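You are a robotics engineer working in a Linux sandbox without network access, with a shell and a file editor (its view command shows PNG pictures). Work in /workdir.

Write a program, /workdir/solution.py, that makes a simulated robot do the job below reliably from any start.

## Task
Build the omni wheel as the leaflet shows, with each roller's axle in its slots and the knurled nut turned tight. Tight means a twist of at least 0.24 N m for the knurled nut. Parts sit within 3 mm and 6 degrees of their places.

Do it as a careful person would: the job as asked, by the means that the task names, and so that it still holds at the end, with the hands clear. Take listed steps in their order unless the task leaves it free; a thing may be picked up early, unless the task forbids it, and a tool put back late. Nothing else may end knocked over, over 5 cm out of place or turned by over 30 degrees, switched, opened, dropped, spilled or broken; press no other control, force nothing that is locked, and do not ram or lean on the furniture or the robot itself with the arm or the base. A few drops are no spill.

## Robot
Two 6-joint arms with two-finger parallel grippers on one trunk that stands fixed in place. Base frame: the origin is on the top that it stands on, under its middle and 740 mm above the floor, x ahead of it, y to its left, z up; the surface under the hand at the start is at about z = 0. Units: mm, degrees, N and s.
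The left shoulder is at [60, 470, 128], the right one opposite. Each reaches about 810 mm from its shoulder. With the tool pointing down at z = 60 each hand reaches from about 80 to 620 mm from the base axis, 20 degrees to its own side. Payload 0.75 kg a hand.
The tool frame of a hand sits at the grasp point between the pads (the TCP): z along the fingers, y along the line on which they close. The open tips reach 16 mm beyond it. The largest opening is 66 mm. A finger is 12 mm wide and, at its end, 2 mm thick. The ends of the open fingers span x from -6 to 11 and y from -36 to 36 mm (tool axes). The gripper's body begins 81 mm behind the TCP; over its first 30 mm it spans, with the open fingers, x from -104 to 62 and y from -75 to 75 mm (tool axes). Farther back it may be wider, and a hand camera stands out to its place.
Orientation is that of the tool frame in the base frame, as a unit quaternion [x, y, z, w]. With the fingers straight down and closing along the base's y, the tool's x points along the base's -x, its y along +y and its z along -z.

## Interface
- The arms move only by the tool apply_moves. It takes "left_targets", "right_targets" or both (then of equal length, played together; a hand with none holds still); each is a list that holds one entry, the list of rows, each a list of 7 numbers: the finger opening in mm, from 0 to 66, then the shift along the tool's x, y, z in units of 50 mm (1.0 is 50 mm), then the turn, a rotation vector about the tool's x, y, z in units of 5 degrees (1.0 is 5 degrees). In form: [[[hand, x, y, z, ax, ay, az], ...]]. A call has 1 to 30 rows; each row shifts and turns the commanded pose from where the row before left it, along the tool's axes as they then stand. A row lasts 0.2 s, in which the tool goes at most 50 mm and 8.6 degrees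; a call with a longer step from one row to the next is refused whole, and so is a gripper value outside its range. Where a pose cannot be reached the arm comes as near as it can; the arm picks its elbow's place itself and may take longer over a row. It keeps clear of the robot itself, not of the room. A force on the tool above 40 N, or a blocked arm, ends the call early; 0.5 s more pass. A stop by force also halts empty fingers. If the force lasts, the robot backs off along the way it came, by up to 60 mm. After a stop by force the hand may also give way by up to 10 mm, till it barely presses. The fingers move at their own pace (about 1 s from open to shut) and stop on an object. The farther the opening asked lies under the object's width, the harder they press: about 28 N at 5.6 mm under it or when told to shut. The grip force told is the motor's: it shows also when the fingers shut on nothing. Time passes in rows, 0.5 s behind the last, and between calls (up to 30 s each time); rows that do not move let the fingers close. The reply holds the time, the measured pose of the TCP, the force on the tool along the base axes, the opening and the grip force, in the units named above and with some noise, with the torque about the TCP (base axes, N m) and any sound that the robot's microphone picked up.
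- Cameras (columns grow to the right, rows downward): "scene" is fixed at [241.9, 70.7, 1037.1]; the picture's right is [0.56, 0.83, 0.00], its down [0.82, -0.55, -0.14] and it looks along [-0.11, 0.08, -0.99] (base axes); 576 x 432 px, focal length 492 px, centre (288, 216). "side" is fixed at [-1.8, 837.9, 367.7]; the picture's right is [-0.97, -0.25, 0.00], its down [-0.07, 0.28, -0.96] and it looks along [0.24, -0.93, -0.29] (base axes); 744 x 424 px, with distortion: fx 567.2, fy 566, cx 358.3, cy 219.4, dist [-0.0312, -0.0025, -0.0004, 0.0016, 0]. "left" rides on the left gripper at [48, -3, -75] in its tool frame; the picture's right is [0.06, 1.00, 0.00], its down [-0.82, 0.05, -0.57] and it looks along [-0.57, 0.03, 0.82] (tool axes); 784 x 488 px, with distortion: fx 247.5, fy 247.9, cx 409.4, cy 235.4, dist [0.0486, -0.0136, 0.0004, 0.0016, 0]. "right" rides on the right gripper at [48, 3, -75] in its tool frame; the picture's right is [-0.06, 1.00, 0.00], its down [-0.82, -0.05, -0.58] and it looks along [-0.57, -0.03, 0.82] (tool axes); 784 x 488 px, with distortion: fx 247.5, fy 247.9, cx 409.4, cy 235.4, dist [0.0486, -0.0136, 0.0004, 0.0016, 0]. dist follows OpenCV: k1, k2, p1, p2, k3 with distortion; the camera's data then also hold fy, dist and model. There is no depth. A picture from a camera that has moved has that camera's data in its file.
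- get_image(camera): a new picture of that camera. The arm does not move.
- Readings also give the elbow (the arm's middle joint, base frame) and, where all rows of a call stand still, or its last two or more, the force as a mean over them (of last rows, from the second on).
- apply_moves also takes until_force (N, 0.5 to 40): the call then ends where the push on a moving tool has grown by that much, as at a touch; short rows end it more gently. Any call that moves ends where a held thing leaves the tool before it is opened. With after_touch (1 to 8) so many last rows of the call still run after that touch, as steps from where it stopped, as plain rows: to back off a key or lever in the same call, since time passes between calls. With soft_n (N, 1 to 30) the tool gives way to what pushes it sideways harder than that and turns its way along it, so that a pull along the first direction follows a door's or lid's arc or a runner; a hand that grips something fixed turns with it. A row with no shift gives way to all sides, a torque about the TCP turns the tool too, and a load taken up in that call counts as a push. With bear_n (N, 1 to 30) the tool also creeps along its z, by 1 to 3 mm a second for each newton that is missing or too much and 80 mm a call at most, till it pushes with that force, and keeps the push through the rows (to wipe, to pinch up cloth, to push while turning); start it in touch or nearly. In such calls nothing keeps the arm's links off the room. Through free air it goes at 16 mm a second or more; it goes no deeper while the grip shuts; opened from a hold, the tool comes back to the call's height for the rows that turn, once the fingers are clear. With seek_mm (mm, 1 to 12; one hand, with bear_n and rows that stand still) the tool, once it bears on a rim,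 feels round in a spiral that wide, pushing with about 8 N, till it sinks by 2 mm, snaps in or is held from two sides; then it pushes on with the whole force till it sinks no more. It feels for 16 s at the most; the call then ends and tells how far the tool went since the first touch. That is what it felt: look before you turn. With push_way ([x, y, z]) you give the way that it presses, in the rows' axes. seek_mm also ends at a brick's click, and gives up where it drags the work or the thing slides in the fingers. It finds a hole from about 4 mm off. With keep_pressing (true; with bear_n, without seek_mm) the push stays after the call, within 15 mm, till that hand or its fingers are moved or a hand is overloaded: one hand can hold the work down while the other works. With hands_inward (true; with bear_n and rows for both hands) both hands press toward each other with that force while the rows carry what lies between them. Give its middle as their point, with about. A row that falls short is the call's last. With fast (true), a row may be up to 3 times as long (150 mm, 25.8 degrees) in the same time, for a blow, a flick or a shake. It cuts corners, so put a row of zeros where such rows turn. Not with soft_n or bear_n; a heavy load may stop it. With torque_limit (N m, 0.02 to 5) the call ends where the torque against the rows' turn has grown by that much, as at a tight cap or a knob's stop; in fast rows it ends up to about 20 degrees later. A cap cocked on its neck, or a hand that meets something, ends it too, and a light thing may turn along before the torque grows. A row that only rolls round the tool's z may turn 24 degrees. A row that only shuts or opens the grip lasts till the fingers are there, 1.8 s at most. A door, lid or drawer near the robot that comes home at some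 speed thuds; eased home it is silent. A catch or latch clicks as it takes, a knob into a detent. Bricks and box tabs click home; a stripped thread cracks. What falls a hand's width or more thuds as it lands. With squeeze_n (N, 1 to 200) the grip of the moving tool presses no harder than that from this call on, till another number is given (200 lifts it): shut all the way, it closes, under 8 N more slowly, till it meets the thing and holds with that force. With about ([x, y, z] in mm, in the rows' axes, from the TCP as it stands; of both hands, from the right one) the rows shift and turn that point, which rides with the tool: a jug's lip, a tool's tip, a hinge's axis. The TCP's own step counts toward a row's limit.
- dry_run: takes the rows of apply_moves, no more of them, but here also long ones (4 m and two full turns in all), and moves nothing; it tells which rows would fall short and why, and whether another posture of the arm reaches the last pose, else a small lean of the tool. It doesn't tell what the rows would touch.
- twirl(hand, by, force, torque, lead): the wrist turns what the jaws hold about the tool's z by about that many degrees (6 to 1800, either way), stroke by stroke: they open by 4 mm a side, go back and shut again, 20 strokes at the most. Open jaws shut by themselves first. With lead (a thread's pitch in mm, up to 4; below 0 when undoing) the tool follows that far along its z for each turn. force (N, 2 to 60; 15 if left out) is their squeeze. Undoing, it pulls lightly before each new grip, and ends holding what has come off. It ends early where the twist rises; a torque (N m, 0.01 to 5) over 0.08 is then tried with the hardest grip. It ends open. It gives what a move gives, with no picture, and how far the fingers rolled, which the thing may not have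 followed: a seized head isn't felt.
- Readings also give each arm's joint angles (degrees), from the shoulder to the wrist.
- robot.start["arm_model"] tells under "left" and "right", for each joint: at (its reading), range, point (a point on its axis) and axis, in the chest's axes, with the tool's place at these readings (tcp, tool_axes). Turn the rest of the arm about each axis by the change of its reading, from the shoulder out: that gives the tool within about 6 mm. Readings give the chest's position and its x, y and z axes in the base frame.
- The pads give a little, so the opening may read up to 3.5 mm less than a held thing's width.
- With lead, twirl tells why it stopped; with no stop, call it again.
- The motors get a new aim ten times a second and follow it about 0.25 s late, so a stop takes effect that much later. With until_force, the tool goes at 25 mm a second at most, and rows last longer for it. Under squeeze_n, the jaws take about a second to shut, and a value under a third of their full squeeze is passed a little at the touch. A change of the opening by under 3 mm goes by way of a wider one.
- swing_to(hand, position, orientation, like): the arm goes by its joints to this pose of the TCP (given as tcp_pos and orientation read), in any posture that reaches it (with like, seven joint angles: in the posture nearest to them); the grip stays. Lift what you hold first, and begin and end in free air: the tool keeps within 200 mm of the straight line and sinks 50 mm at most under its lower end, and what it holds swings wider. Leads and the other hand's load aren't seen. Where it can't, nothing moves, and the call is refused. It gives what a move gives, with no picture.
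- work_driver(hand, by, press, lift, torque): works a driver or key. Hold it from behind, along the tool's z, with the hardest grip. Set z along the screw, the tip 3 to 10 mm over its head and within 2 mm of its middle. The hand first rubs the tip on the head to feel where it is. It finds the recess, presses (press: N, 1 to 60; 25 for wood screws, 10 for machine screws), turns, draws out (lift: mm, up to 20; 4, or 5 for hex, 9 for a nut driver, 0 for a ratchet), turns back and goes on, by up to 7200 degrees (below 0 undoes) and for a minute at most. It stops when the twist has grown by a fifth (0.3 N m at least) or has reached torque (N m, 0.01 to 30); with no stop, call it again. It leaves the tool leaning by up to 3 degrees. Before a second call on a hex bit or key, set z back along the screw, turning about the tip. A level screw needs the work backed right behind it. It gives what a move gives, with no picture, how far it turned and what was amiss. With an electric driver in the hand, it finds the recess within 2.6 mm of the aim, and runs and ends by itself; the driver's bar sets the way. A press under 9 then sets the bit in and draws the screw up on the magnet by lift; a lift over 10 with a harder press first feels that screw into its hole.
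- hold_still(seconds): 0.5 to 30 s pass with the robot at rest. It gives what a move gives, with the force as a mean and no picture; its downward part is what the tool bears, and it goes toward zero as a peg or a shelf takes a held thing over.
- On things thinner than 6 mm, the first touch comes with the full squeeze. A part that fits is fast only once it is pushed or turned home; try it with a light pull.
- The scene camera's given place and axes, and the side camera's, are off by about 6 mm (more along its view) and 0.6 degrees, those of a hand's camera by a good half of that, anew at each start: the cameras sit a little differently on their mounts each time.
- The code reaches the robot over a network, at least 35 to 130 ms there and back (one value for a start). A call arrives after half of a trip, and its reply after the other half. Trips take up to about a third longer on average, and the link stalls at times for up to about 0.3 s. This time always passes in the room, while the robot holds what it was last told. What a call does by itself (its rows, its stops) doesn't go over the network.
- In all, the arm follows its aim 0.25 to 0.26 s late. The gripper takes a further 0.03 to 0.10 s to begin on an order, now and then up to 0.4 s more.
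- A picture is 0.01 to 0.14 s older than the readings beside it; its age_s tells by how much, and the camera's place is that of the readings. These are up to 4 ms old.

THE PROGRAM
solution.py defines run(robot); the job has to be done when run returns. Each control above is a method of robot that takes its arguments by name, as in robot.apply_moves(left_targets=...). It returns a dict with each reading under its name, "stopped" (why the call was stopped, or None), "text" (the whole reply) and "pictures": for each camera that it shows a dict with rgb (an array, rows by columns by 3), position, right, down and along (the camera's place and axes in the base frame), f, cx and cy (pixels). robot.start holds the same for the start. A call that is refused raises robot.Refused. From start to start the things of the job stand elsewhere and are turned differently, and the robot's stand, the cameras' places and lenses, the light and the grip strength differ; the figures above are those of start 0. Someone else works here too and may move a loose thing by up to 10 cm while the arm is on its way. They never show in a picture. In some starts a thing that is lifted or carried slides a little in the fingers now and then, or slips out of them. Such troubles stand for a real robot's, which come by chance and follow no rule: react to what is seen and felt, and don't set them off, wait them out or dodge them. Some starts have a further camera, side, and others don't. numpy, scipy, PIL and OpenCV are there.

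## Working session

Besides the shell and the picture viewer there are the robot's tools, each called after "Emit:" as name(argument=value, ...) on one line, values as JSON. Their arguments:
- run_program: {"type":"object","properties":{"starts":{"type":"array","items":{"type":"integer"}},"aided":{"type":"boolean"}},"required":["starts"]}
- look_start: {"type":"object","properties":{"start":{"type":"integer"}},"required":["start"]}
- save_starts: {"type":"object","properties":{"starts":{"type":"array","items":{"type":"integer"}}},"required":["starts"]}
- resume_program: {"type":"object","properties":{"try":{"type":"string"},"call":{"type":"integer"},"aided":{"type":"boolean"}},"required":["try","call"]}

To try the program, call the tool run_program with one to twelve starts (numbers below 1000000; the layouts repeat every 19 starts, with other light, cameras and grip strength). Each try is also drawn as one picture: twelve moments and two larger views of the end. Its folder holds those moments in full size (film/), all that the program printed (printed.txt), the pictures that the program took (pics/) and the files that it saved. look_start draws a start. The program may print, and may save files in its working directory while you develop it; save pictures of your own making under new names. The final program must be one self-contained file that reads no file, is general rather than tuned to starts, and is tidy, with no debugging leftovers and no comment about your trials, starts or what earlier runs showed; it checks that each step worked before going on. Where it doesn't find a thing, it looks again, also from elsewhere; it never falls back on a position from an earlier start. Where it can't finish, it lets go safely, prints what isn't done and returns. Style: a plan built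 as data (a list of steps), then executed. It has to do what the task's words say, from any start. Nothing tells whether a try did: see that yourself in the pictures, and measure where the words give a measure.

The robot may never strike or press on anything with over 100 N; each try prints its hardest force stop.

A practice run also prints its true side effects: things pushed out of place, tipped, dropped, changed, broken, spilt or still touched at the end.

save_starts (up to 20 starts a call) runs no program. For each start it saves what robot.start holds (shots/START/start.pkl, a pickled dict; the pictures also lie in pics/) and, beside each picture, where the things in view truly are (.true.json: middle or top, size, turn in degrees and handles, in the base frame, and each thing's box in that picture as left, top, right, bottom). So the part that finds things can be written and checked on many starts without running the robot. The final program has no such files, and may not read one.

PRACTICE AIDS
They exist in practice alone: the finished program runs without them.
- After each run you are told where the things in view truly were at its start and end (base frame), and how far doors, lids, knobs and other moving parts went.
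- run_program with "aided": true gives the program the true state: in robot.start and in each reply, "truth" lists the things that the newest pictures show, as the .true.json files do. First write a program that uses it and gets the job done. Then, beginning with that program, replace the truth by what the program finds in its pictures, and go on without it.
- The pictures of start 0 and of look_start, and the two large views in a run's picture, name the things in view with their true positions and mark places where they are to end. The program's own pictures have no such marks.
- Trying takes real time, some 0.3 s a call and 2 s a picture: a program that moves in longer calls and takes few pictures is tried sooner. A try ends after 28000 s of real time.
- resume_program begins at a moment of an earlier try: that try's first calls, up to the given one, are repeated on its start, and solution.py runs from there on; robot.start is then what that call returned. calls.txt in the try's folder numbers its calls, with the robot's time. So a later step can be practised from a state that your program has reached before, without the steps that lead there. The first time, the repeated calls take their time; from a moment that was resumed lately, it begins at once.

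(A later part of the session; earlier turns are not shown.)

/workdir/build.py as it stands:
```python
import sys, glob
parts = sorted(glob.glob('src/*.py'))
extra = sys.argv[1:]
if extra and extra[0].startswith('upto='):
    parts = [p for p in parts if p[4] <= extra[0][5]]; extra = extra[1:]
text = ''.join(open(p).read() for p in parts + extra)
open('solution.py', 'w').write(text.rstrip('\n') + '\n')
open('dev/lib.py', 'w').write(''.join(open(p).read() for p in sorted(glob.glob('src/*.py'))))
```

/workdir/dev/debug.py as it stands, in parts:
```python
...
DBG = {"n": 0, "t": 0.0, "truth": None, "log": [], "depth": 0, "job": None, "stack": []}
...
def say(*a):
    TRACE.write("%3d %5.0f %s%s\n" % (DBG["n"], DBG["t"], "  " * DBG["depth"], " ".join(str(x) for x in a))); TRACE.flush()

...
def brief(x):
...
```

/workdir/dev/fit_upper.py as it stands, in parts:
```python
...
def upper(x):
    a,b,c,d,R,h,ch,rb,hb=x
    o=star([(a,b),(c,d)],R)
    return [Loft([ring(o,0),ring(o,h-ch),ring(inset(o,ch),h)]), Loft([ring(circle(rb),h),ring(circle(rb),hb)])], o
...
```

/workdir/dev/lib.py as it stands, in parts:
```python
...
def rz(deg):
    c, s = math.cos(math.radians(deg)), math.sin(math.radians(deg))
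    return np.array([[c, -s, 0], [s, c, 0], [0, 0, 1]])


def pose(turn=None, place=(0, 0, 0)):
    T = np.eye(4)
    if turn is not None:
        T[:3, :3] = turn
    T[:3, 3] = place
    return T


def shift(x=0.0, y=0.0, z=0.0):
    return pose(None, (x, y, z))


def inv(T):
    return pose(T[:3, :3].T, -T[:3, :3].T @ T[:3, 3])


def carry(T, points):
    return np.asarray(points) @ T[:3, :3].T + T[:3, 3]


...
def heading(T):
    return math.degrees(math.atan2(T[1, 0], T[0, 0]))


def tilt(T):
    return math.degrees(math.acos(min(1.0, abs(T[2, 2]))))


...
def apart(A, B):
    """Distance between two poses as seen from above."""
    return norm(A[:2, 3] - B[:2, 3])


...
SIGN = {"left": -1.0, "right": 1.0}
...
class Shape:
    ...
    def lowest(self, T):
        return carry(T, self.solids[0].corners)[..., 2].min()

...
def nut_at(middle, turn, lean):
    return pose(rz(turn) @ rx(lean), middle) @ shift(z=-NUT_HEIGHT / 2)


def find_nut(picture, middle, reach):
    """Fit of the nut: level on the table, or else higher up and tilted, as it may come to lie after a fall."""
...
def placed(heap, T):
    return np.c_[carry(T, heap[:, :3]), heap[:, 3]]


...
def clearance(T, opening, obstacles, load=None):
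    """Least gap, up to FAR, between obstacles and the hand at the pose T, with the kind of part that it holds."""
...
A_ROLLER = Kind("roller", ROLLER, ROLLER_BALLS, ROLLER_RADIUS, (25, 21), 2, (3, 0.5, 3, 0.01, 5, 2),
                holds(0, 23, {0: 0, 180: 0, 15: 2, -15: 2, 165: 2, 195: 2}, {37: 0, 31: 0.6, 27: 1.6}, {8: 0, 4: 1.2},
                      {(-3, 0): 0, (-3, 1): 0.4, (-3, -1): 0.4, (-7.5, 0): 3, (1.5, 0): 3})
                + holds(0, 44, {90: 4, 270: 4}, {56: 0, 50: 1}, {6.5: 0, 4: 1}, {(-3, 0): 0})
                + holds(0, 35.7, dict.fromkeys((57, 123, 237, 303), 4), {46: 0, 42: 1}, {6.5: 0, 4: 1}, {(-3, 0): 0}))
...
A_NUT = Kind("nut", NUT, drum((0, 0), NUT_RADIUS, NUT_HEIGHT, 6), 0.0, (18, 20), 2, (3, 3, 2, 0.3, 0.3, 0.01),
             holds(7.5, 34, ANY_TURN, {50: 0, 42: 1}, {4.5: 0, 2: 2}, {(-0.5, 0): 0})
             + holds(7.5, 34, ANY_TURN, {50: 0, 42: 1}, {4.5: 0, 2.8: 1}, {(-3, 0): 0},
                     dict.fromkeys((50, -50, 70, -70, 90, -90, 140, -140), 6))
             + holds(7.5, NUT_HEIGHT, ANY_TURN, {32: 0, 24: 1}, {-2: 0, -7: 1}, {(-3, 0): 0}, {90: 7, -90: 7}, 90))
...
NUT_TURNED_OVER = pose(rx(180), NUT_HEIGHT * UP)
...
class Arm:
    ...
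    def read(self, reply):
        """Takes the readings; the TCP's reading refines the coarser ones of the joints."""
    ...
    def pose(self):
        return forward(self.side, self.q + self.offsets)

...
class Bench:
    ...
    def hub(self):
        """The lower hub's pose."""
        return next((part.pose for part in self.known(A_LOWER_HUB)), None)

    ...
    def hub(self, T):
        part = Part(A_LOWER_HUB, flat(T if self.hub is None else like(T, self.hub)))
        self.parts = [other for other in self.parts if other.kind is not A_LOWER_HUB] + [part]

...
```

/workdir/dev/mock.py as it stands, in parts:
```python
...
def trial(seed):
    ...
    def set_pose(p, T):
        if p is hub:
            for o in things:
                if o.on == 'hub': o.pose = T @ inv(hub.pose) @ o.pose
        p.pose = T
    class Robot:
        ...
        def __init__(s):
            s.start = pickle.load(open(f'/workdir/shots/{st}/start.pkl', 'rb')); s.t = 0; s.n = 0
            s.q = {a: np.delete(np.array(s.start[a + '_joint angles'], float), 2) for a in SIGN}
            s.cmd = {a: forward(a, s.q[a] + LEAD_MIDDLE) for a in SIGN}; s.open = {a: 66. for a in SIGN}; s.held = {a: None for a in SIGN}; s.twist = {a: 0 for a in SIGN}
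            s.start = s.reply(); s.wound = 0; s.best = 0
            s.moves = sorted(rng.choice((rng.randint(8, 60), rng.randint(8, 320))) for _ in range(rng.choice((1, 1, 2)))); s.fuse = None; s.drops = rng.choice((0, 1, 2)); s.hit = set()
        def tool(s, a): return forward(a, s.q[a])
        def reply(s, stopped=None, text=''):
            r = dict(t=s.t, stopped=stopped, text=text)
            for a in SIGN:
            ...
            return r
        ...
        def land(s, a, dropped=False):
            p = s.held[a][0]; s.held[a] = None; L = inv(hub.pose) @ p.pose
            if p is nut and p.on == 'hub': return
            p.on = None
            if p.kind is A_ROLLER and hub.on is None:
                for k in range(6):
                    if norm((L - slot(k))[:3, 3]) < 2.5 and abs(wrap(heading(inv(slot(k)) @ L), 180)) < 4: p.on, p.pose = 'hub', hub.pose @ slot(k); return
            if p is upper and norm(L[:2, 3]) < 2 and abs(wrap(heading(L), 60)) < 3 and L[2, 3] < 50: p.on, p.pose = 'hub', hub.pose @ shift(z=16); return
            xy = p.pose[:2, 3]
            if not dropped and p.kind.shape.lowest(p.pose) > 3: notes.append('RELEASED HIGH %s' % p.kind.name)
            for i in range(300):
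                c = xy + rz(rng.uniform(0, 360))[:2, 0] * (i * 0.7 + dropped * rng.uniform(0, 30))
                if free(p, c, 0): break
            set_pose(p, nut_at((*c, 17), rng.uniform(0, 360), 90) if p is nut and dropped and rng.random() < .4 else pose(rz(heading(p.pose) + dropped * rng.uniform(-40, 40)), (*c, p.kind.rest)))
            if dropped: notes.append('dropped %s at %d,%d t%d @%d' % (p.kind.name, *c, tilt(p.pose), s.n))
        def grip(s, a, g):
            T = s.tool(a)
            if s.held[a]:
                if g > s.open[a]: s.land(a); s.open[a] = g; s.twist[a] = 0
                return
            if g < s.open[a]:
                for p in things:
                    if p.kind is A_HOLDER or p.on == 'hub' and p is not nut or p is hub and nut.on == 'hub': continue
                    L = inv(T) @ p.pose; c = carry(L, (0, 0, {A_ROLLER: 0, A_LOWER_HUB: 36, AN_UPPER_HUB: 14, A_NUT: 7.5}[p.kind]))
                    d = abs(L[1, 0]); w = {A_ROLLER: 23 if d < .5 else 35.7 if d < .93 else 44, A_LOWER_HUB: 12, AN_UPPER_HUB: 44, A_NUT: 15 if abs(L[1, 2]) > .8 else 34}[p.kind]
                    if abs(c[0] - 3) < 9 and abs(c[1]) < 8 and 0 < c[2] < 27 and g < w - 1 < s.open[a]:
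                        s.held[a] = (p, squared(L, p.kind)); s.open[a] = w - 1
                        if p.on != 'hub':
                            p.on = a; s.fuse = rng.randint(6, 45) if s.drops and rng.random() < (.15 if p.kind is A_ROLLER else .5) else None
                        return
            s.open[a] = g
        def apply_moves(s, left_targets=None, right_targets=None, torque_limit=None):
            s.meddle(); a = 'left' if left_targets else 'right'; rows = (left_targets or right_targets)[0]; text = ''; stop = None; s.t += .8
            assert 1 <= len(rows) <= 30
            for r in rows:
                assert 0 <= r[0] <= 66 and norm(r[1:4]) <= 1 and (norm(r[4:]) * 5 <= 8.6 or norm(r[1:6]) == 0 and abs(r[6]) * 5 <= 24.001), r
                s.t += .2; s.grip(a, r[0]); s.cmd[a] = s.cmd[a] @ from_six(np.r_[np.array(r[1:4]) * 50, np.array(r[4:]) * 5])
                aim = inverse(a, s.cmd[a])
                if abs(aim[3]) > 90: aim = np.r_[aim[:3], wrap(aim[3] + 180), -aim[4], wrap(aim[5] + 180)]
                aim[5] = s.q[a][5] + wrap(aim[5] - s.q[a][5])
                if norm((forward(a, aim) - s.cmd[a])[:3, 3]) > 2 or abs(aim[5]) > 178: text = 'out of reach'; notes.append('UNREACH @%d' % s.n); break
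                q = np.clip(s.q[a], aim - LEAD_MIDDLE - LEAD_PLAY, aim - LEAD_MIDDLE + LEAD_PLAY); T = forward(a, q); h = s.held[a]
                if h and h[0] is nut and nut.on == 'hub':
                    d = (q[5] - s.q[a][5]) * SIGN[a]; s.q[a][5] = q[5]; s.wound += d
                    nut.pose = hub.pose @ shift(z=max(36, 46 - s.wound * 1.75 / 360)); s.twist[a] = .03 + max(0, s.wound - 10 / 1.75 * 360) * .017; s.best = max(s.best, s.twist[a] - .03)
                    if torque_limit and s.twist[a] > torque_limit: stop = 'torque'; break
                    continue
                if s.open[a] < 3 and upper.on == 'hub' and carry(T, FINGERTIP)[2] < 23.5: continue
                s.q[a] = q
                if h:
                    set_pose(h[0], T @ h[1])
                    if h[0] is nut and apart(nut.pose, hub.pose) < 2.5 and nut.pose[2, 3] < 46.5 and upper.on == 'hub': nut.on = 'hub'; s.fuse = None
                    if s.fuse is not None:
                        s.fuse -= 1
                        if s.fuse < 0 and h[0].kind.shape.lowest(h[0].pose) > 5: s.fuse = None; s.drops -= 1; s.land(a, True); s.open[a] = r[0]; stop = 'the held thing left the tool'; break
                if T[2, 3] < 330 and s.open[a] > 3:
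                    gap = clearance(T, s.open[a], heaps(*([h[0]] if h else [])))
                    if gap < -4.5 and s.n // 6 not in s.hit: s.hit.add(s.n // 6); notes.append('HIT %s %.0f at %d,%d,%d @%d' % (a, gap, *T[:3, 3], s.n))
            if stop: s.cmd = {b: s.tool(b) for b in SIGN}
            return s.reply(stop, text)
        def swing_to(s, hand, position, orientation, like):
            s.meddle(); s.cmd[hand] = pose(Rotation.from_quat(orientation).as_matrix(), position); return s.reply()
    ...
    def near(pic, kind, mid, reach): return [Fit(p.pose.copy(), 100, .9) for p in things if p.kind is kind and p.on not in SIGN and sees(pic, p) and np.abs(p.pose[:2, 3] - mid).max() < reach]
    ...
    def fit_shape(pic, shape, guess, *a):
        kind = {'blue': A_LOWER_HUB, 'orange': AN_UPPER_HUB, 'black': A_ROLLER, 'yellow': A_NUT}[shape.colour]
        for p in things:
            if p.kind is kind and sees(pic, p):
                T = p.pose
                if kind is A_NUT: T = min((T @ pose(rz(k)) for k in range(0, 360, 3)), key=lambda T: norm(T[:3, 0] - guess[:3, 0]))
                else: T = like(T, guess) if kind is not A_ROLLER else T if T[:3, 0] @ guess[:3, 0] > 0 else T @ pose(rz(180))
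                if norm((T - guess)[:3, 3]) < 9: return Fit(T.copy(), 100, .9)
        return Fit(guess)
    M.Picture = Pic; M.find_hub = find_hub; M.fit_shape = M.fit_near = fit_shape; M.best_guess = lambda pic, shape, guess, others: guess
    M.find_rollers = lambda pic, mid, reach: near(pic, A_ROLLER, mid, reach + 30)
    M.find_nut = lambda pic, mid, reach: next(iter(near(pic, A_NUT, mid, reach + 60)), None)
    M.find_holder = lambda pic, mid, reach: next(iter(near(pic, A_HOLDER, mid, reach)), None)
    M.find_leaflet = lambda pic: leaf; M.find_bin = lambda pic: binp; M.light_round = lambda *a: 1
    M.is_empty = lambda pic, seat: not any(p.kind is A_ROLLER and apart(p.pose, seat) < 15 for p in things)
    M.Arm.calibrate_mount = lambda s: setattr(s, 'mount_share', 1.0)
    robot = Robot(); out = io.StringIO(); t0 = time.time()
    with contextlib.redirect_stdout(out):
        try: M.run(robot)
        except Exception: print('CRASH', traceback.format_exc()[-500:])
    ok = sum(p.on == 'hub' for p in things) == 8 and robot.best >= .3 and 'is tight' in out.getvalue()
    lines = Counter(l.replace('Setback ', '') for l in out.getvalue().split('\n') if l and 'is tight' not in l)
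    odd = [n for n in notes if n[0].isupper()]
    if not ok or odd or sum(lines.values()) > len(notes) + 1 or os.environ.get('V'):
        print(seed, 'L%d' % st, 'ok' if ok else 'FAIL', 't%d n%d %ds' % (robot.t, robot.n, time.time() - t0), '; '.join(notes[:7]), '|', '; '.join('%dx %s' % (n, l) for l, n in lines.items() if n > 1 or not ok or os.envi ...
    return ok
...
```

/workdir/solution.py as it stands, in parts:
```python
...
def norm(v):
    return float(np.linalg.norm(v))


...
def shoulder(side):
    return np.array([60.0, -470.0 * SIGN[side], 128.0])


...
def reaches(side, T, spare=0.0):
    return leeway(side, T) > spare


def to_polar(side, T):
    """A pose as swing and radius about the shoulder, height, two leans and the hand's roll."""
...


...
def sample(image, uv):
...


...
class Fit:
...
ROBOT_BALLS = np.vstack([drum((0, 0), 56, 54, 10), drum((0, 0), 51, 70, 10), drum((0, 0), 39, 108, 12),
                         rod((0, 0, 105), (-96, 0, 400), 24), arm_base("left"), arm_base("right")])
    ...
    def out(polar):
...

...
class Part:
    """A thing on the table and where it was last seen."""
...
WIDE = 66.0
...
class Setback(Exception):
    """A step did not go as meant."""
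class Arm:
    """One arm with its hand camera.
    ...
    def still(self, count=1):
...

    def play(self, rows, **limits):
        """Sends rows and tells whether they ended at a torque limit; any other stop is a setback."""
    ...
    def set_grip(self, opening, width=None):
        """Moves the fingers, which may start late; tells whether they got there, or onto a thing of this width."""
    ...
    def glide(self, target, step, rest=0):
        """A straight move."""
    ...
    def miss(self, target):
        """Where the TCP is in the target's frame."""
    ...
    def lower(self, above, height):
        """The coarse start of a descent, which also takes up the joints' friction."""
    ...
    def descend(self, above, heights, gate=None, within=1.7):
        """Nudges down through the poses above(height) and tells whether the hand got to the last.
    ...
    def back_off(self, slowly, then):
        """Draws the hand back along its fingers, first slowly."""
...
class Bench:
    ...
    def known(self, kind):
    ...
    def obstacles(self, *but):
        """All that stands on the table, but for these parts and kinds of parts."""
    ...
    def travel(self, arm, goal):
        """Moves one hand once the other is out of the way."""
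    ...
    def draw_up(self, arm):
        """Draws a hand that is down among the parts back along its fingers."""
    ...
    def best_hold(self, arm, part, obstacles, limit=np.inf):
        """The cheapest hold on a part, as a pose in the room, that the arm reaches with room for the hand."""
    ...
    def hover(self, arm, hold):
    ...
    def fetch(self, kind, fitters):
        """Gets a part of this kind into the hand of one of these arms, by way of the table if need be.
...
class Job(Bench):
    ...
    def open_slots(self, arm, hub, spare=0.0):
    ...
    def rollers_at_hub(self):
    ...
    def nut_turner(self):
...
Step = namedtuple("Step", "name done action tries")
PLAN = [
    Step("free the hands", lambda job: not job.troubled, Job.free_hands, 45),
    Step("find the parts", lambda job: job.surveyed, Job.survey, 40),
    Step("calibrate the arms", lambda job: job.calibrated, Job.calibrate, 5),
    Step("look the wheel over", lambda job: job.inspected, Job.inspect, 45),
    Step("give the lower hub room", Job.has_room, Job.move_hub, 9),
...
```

```bash
cd /workdir && python3 - <<'EOF'
s=open('dev/mock.py').read()
def sub(a,b):
    global s
    assert s.count(a)==1,(a,s.count(a)); s=s.replace(a,b)
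sub("""            set_pose(p, nut_at((*c, 17), rng.uniform(0, 360), 90) if p is nut and dropped and rng.random() < .4 else pose(rz(heading(p.pose) + dropped * rng.uniform(-40, 40)), (*c, p.kind.rest)))
""","""            if p is nut:
                ax = p.pose[:3, 2]; lean = rng.choice((0, 0, 90, 180, 180)) if dropped else 0 if ax[2] > .4 else 90 if ax[2] > -.4 else 180
                mid = c if dropped else carry(p.pose, (0, 0, 7.5))[:2]
                p.pose = nut_at((*mid, 17 if lean == 90 else 7.5), rng.uniform(0, 360) if dropped else np.degrees(np.arctan2(ax[0], -ax[1])), lean)
                if lean and not dropped: notes.append('nut%d' % lean)
            else: set_pose(p, pose(rz(heading(p.pose) + dropped * rng.uniform(-40, 40)), (*c, p.kind.rest)))
""")
sub("""(p.kind.name, *c, tilt(p.pose), s.n))""","""(p.kind.name, *c, np.degrees(np.arccos(np.clip(p.pose[2, 2], -1, 1))), s.n))""")
sub("""                if h and h[0] is nut and nut.on == 'hub':
""","""                if h and h[0] is nut and nut.on == 'hub' and nut.pose[2, 2] < 0:
                    if r[3] < -.02 and T[2, 3] > s.tool(a)[2, 3] + 2: nut.on = a; s.held[a] = h = (nut, inv(s.tool(a)) @ nut.pose); s.off = True
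                    else: s.q[a][5] = q[5]; nut.pose = hub.pose @ shift(z=36) @ NUT_TURNED_OVER; continue
                if h and h[0] is nut and nut.on == 'hub':
""")
sub("""nut.pose[2, 3] < 46.5 and upper.on == 'hub': nut.on = 'hub'; s.fuse = None""","""nut.kind.shape.lowest(nut.pose) < 46.5 and upper.on == 'hub' and not s.off: nut.on = 'hub'; s.fuse = None
                    if apart(nut.pose, hub.pose) > 20: s.off = False""")
sub("s.start = s.reply(); s.wound = 0;","s.start = s.reply(); s.off = False; s.wound = 0;")
sub("""        def swing_to(s""","""        def dry_run(s, left_targets=None, right_targets=None):
            s.dry = getattr(s, 'dry', 0) + 1; return {'text': ''}
        def swing_to(s""")
sub("""                T = p.pose
                if kind is A_NUT: T =""","""                T = p.pose
                if kind is A_NUT and T[:3, 2] @ guess[:3, 2] < 0: T = T @ NUT_TURNED_OVER
                if kind is A_NUT: T =""")
sub("""    M.find_nut = lambda pic, mid, reach: next(iter(near(pic, A_NUT, mid, reach + 60)), None)
""","""    def find_nut(pic, mid, reach):
        f = next(iter(near(pic, A_NUT, mid, reach + 60)), None)
        if f and f.pose[2, 2] < rng.choice((-.01, .01)): f.pose = f.pose @ NUT_TURNED_OVER
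        return f
    M.find_nut = find_nut
""")
sub("'t%d n%d %ds' % (robot.t, robot.n,","'t%d n%d d%d %ds' % (robot.t, robot.n, getattr(robot, 'dry', 0),")
sub("if not ok or odd or","if not ok or odd or any('t180' in n for n in notes) or")
sub("(.15 if p.kind is A_ROLLER else .5)","(float(os.environ.get('PR', .15)) if p.kind is A_ROLLER else .5 if p is not nut else .9)")
open('dev/mock.py','w').write(s)
EOF
mkdir -p /tmp/mk && cd /tmp/mk && (PR=0.02 timeout 500 python3 /workdir/dev/mock.py 0 30 > a.txt 2>&1 & PR=0.02 timeout 500 python3 /workdir/dev/mock.py 30 60 > b.txt 2>&1; wait; cut -c1-420 a.txt b.txt)
```

```text
10 L10 ok t943 n510 d27 11s moved lower hub to 168,-67 @236; moved upper hub to 220,-290 @239; dropped nut at 76,-119 t180 @288; nut180; nut90 | 
14 L14 ok t1012 n549 d38 6s moved lower hub to 327,-36 @120; HIT left -6 at 292,1,19 @140; dropped nut at 250,-102 t180 @326; nut180; nut90 | 
29 L10 ok t989 n525 d51 7s moved lower hub to 225,30 @236; dropped nut at 235,-54 t180 @291; nut180; nut90 | 
ok 30 of 30
33 L14 ok t1210 n656 d10 11s moved nut to 111,-236 @38; moved lower hub to 351,-173 @144; HIT right -12 at 282,-319,19 @171; dropped nut at 271,-165 t0 @412; dropped nut at 280,-134 t180 @433; nut180; nut90 | 2x (start the nut): the held thing left the tool
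37 L18 ok t1108 n591 d91 13s moved lower hub to 207,99 @234; moved lower hub to 234,26 @250; dropped upper hub at 157,-77 t0 @281; dropped nut at 160,-266 t180 @332; nut180; nut180; nut90 | 
42 L4 ok t1065 n561 d30 11s moved nut to 368,-278 @20; moved lower hub to 281,5 @25; dropped roller at 209,327 t0 @219; dropped nut at 355,-113 t180 @323; nut180; nut90 | 2x (calibrate the arms): the views of the lower hub do not agree
47 L9 ok t987 n536 d38 7s moved upper hub to 151,-220 @236; dropped upper hub at 169,-144 t0 @256; dropped nut at 392,-132 t180 @305; nut180; nut90 | 
48 L10 ok t1045 n548 d5 7s moved lower hub to 248,32 @236; moved lower hub to 156,3 @239; dropped nut at 70,-174 t90 @286; HIT right -6 at 54,-167,33 @287; dropped nut at 130,-195 t180 @308; nut180; nut90 | 2x (start the nut): the held thing left the tool
53 L15 ok t1185 n633 d4 8s dropped lower hub at 364,-10 t0 @51; moved lower hub to 325,-78 @243; moved roller to 440,304 @274; dropped nut at 371,-152 t180 @411; nut180; nut90 | 
ok 30 of 30
```

```bash
cd /workdir && python3 - <<'EOF'
s=open('dev/mock.py').read()
a="notes.append('HIT %s %.0f at %d,%d,%d @%d' % (a, gap, *T[:3, 3], s.n))"
b="notes.append('HIT %s %.0f at %d,%d,%d @%d %s in %s' % (a, gap, *T[:3, 3], s.n, [(p.kind.name, p.pose[:2, 3].round().tolist()) for p in things if p.on not in SIGN and clearance(T, s.open[a], placed(p.kind.balls, p.pose)) < -4.5], '>'.join(f.name for f in traceback.extract_stack() if f.filename == 'src')))"
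assert a in s; open('dev/mock.py','w').write(s.replace(a,b))
EOF
cd /tmp/mk; for i in 14 33; do V=1 PR=0.02 python3 /workdir/dev/mock.py $i $((i+1)) | cut -c1-900; done
```

```text
14 L14 ok t1012 n549 d38 7s moved lower hub to 327,-36 @120; HIT left -6 at 292,1,19 @140 [('roller', [297.0, 29.0])] in run>add_roller>fetch>lay_aside>put_down>let_go>set_grip>play; dropped nut at 250,-102 t180 @326; nut180; nut90 | 1x (lay roller 3 in its slots): the lower hub is not where it was; 1x (start the nut): the held thing left the tool
ok 1 of 1
33 L14 ok t1210 n656 d10 8s moved nut to 111,-236 @38; moved lower hub to 351,-173 @144; HIT right -12 at 282,-319,19 @171 [('roller', [279.0, -302.0])] in run>free_hands>lay_aside>put_down>let_go>set_grip>play; dropped nut at 271,-165 t0 @412; dropped nut at 280,-134 t180 @433; nut180; nut90 | 1x (lay roller 3 in its slots): the lower hub is not where it was; 2x (start the nut): the held thing left the tool
ok 1 of 1
```

```bash
cd /workdir
cat > dev/stress.py <<'EOF'


# ============================================================================ STRESS TEST (not in the final file)
import random
ST = {}
def _st(job):
    if not ST:
        s = job.robot.start
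        rng = random.Random(int(abs(s["left_tcp_pos"][0] * 1000 + s["right_tcp_pos"][1] * 77 + s["left_ft_force"][0] * 1e4)))
        mode = rng.choice(("B", "C", "BC"))
        ST.update(rng=rng, A=4, B="B" in mode, C=sorted(rng.sample(range(1, 6), 2)) if "C" in mode else [])
        say("TEXT test mode", mode, ST["C"])
    return ST
_let = Arm.is_let_go_to
def is_let_go_to(self, T):
    n = DBG["n"]; r = _let(self, T)
    if DBG["n"] > n: say("  dry", self.side, r, to_polar(self.side, T), "%.0f" % clearance(T, WIDE, ROBOT_BALLS))
    return r
Arm.is_let_go_to = is_let_go_to

def test_foot(job):
    st = _st(job); rng = st["rng"]; st["A"] -= 1
    ob = job.obstacles(); low = ob[ob[:, 2] - ob[:, 3] < 30]
    while True:
        side = rng.choice(("left", "right"))
        xy = (shoulder(side)[:2] + rz(SIGN[side] * rng.uniform(10, 110))[:2, 0] * rng.uniform(135, 200) if rng.random() < 0.7
              else rz(rng.uniform(-100, 100))[:2, 0] * rng.uniform(85, 130))
        if (np.linalg.norm(low[:, :2] - xy, axis=1) - low[:, 3]).min() > 25: break
    part = Part(A_ROLLER, pose(rz(rng.uniform(0, 360)), (*xy, 11.5)))
    for attempt in range(3):
        n = DBG["n"]
        H = [(h.cost, i, h) for i, a in enumerate(job.arms) for h in [job.best_hold(a, part, ob)] if h]
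        if not H:
            say("TEXT test foot nohold", brief(part), DBG["n"] - n); return
        _, i, hold = min(H); arm = job.arms[i]; n = DBG["n"] - n
        above = lambda height: hold.tool @ shift(z=-height)
        try:
            job.hover(arm, hold)
            arm.grip = hold.opening; arm.lower(above, 38)
            ok = arm.descend(above, (31, 25, 20, 13, 6, 0), 20, 5); lost = arm.lost
            say("TEXT test foot", brief(part), arm.side, "dry", n, to_polar(arm.side, hold.tool).round(), "ok" if ok else "FAIL", "lost" if lost else "", arm.miss(hold.tool))
            arm.back_off(25, 43)
            if ok: return
        except Setback as e:
            say("TEXT test foot", brief(part), arm.side, "dry", n, to_polar(arm.side, hold.tool).round(), "SETBACK", e); job.draw_up(arm)
        job.failed_holds.append(hold.tool)

def test_lodge(job):
    st = _st(job); rng = st["rng"]; st["C"].pop(0)
    arm = job.fetch(A_ROLLER, [a for a in job.arms if job.open_slots(a, job.hub)])
    for _ in range(100):
        k = rng.choice(sorted(set(range(6)) - job.seated))
        T = job.hub @ pose(rz(60 * k)) @ pose(rz(rng.uniform(0, 360)), (rng.uniform(42, 62), rng.uniform(-6, 6), rng.uniform(40, 55))) @ inv(arm.held)
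        if reaches(arm.side, T, 3) and clearance(T, 45, job.obstacles()) > 3: break
    job.travel(arm, shift(z=30) @ T); arm.glide(T, 8, 1)
    arm.set_grip(40); arm.play(arm.still(2))
    say("TEXT test drop roller at", brief(inv(job.hub) @ arm.pose @ arm.held))
    raise Setback("test drop")

def test_flip(job):
    _st(job)["B"] = False
    nut = job.known(A_NUT)[0]; nut.pose = nut.pose @ NUT_TURNED_OVER
    say("TEXT test flip")

def _at(name): return next(i for i, s in enumerate(PLAN) if s.name == name)
PLAN.insert(_at("start the nut"), Step("test flip", lambda job: not _st(job)["B"] or not job.known(A_NUT), test_flip, 9))
PLAN.insert(_at("lay roller 1 in its slots"), Step("test lodge", lambda job: not _st(job)["C"] or len(job.seated) < ST["C"][0] or len(job.seated) == 6 or job.rollers_at_hub(), test_lodge, 9))
PLAN.insert(_at("look the wheel over"), Step("test foot", lambda job: _st(job)["A"] <= 0, test_foot, 9))
EOF
python3 build.py dev/debug.py dev/stress.py && cd /tmp/mk && (PR=0.02 V=1 timeout 500 python3 /workdir/dev/mock.py 0 6 /workdir/solution.py 2>&1 | cut -c1-500); grep "test" trace.txt | cut -c1-200 | head -20
```

```text
0 L0 ok t958 n517 d13 7s moved roller to 260,332 @70; RELEASED HIGH roller; RELEASED HIGH roller; dropped upper hub at 265,-175 t0 @337 | 2x (test lodge): test drop; 1x (put on the upper hub): the held thing left the tool; 1x t=959 calls=530 cpu=8
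1 L1 ok t1094 n580 d70 14s moved lower hub to 211,-121 @60; RELEASED HIGH roller; RELEASED HIGH roller | 1x (look the wheel over): the lower hub is not where it was; 2x (test lodge): test drop; 1x t=1094 calls=650 cpu=23
2 L2 ok t1016 n534 d14 6s moved lower hub to 303,-86 @51; RELEASED HIGH roller; RELEASED HIGH roller | 1x (look the wheel over): the lower hub is not where it was; 2x (test lodge): test drop; 1x t=1016 calls=548 cpu=29
3 L3 ok t1156 n604 d80 7s moved upper hub to 186,-135 @50; dropped upper hub at 156,-112 t0 @298; nut90; nut180; nut180; nut90 | 1x (put on the upper hub): the upper hub is not where it was; 1x (put on the upper hub): the held thing left the tool; 1x t=1156 calls=684 cpu=37
4 L4 ok t1196 n632 d3 8s moved lower hub to 403,-32 @73; dropped lower hub at 357,-17 t0 @109; nut90; nut180; nut180; nut90 | 1x (look the wheel over): the lower hub is not where it was; 1x (give the lower hub room): the held thing left the tool; 1x t=1196 calls=635 cpu=45
5 L5 ok t1128 n595 d27 8s moved lower hub to 258,-140 @25; moved lower hub to 272,-186 @37; RELEASED HIGH roller; RELEASED HIGH roller | 2x (calibrate the arms): the views of the lower hub do not agree; 2x (test lodge): test drop; 1x t=1129 calls=622 cpu=54
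ok 6 of 6
 64   160 TEXT test mode C [1, 5]
 72   175 TEXT test foot roller@(156.0 302.1 11.5 h28.9 t0.0) left dry 0 [-58. 194.  17.  30.   1. -88.] ok  [-0. -0. -0.]
 86   201 TEXT test foot roller@(73.2 88.8 11.5 h101.8 t0.0) right dry 3 [ 89. 562.  20.  -0.   0. -13.] ok  [-0.   0.2  0. ]
 98   226 TEXT test foot roller@(243.7 419.8 11.5 h137.9 t0.0) left dry 1 [-16. 193.  20.  -0.   0.  26.] ok  [ 0. -0. -0.]
120   249 TEXT test foot roller@(55.5 -65.4 11.5 h-151.2 t0.0) right dry 11 [ 90. 402.  20. -13.  -7. 117.] ok  [-0. -0.  0.]
175   335 TEXT test drop roller at (33.4 51.6 41.5 h150.1 t0.0)
410   754 TEXT test drop roller at (-29.3 42.1 40.2 h139.6 t0.0)
```

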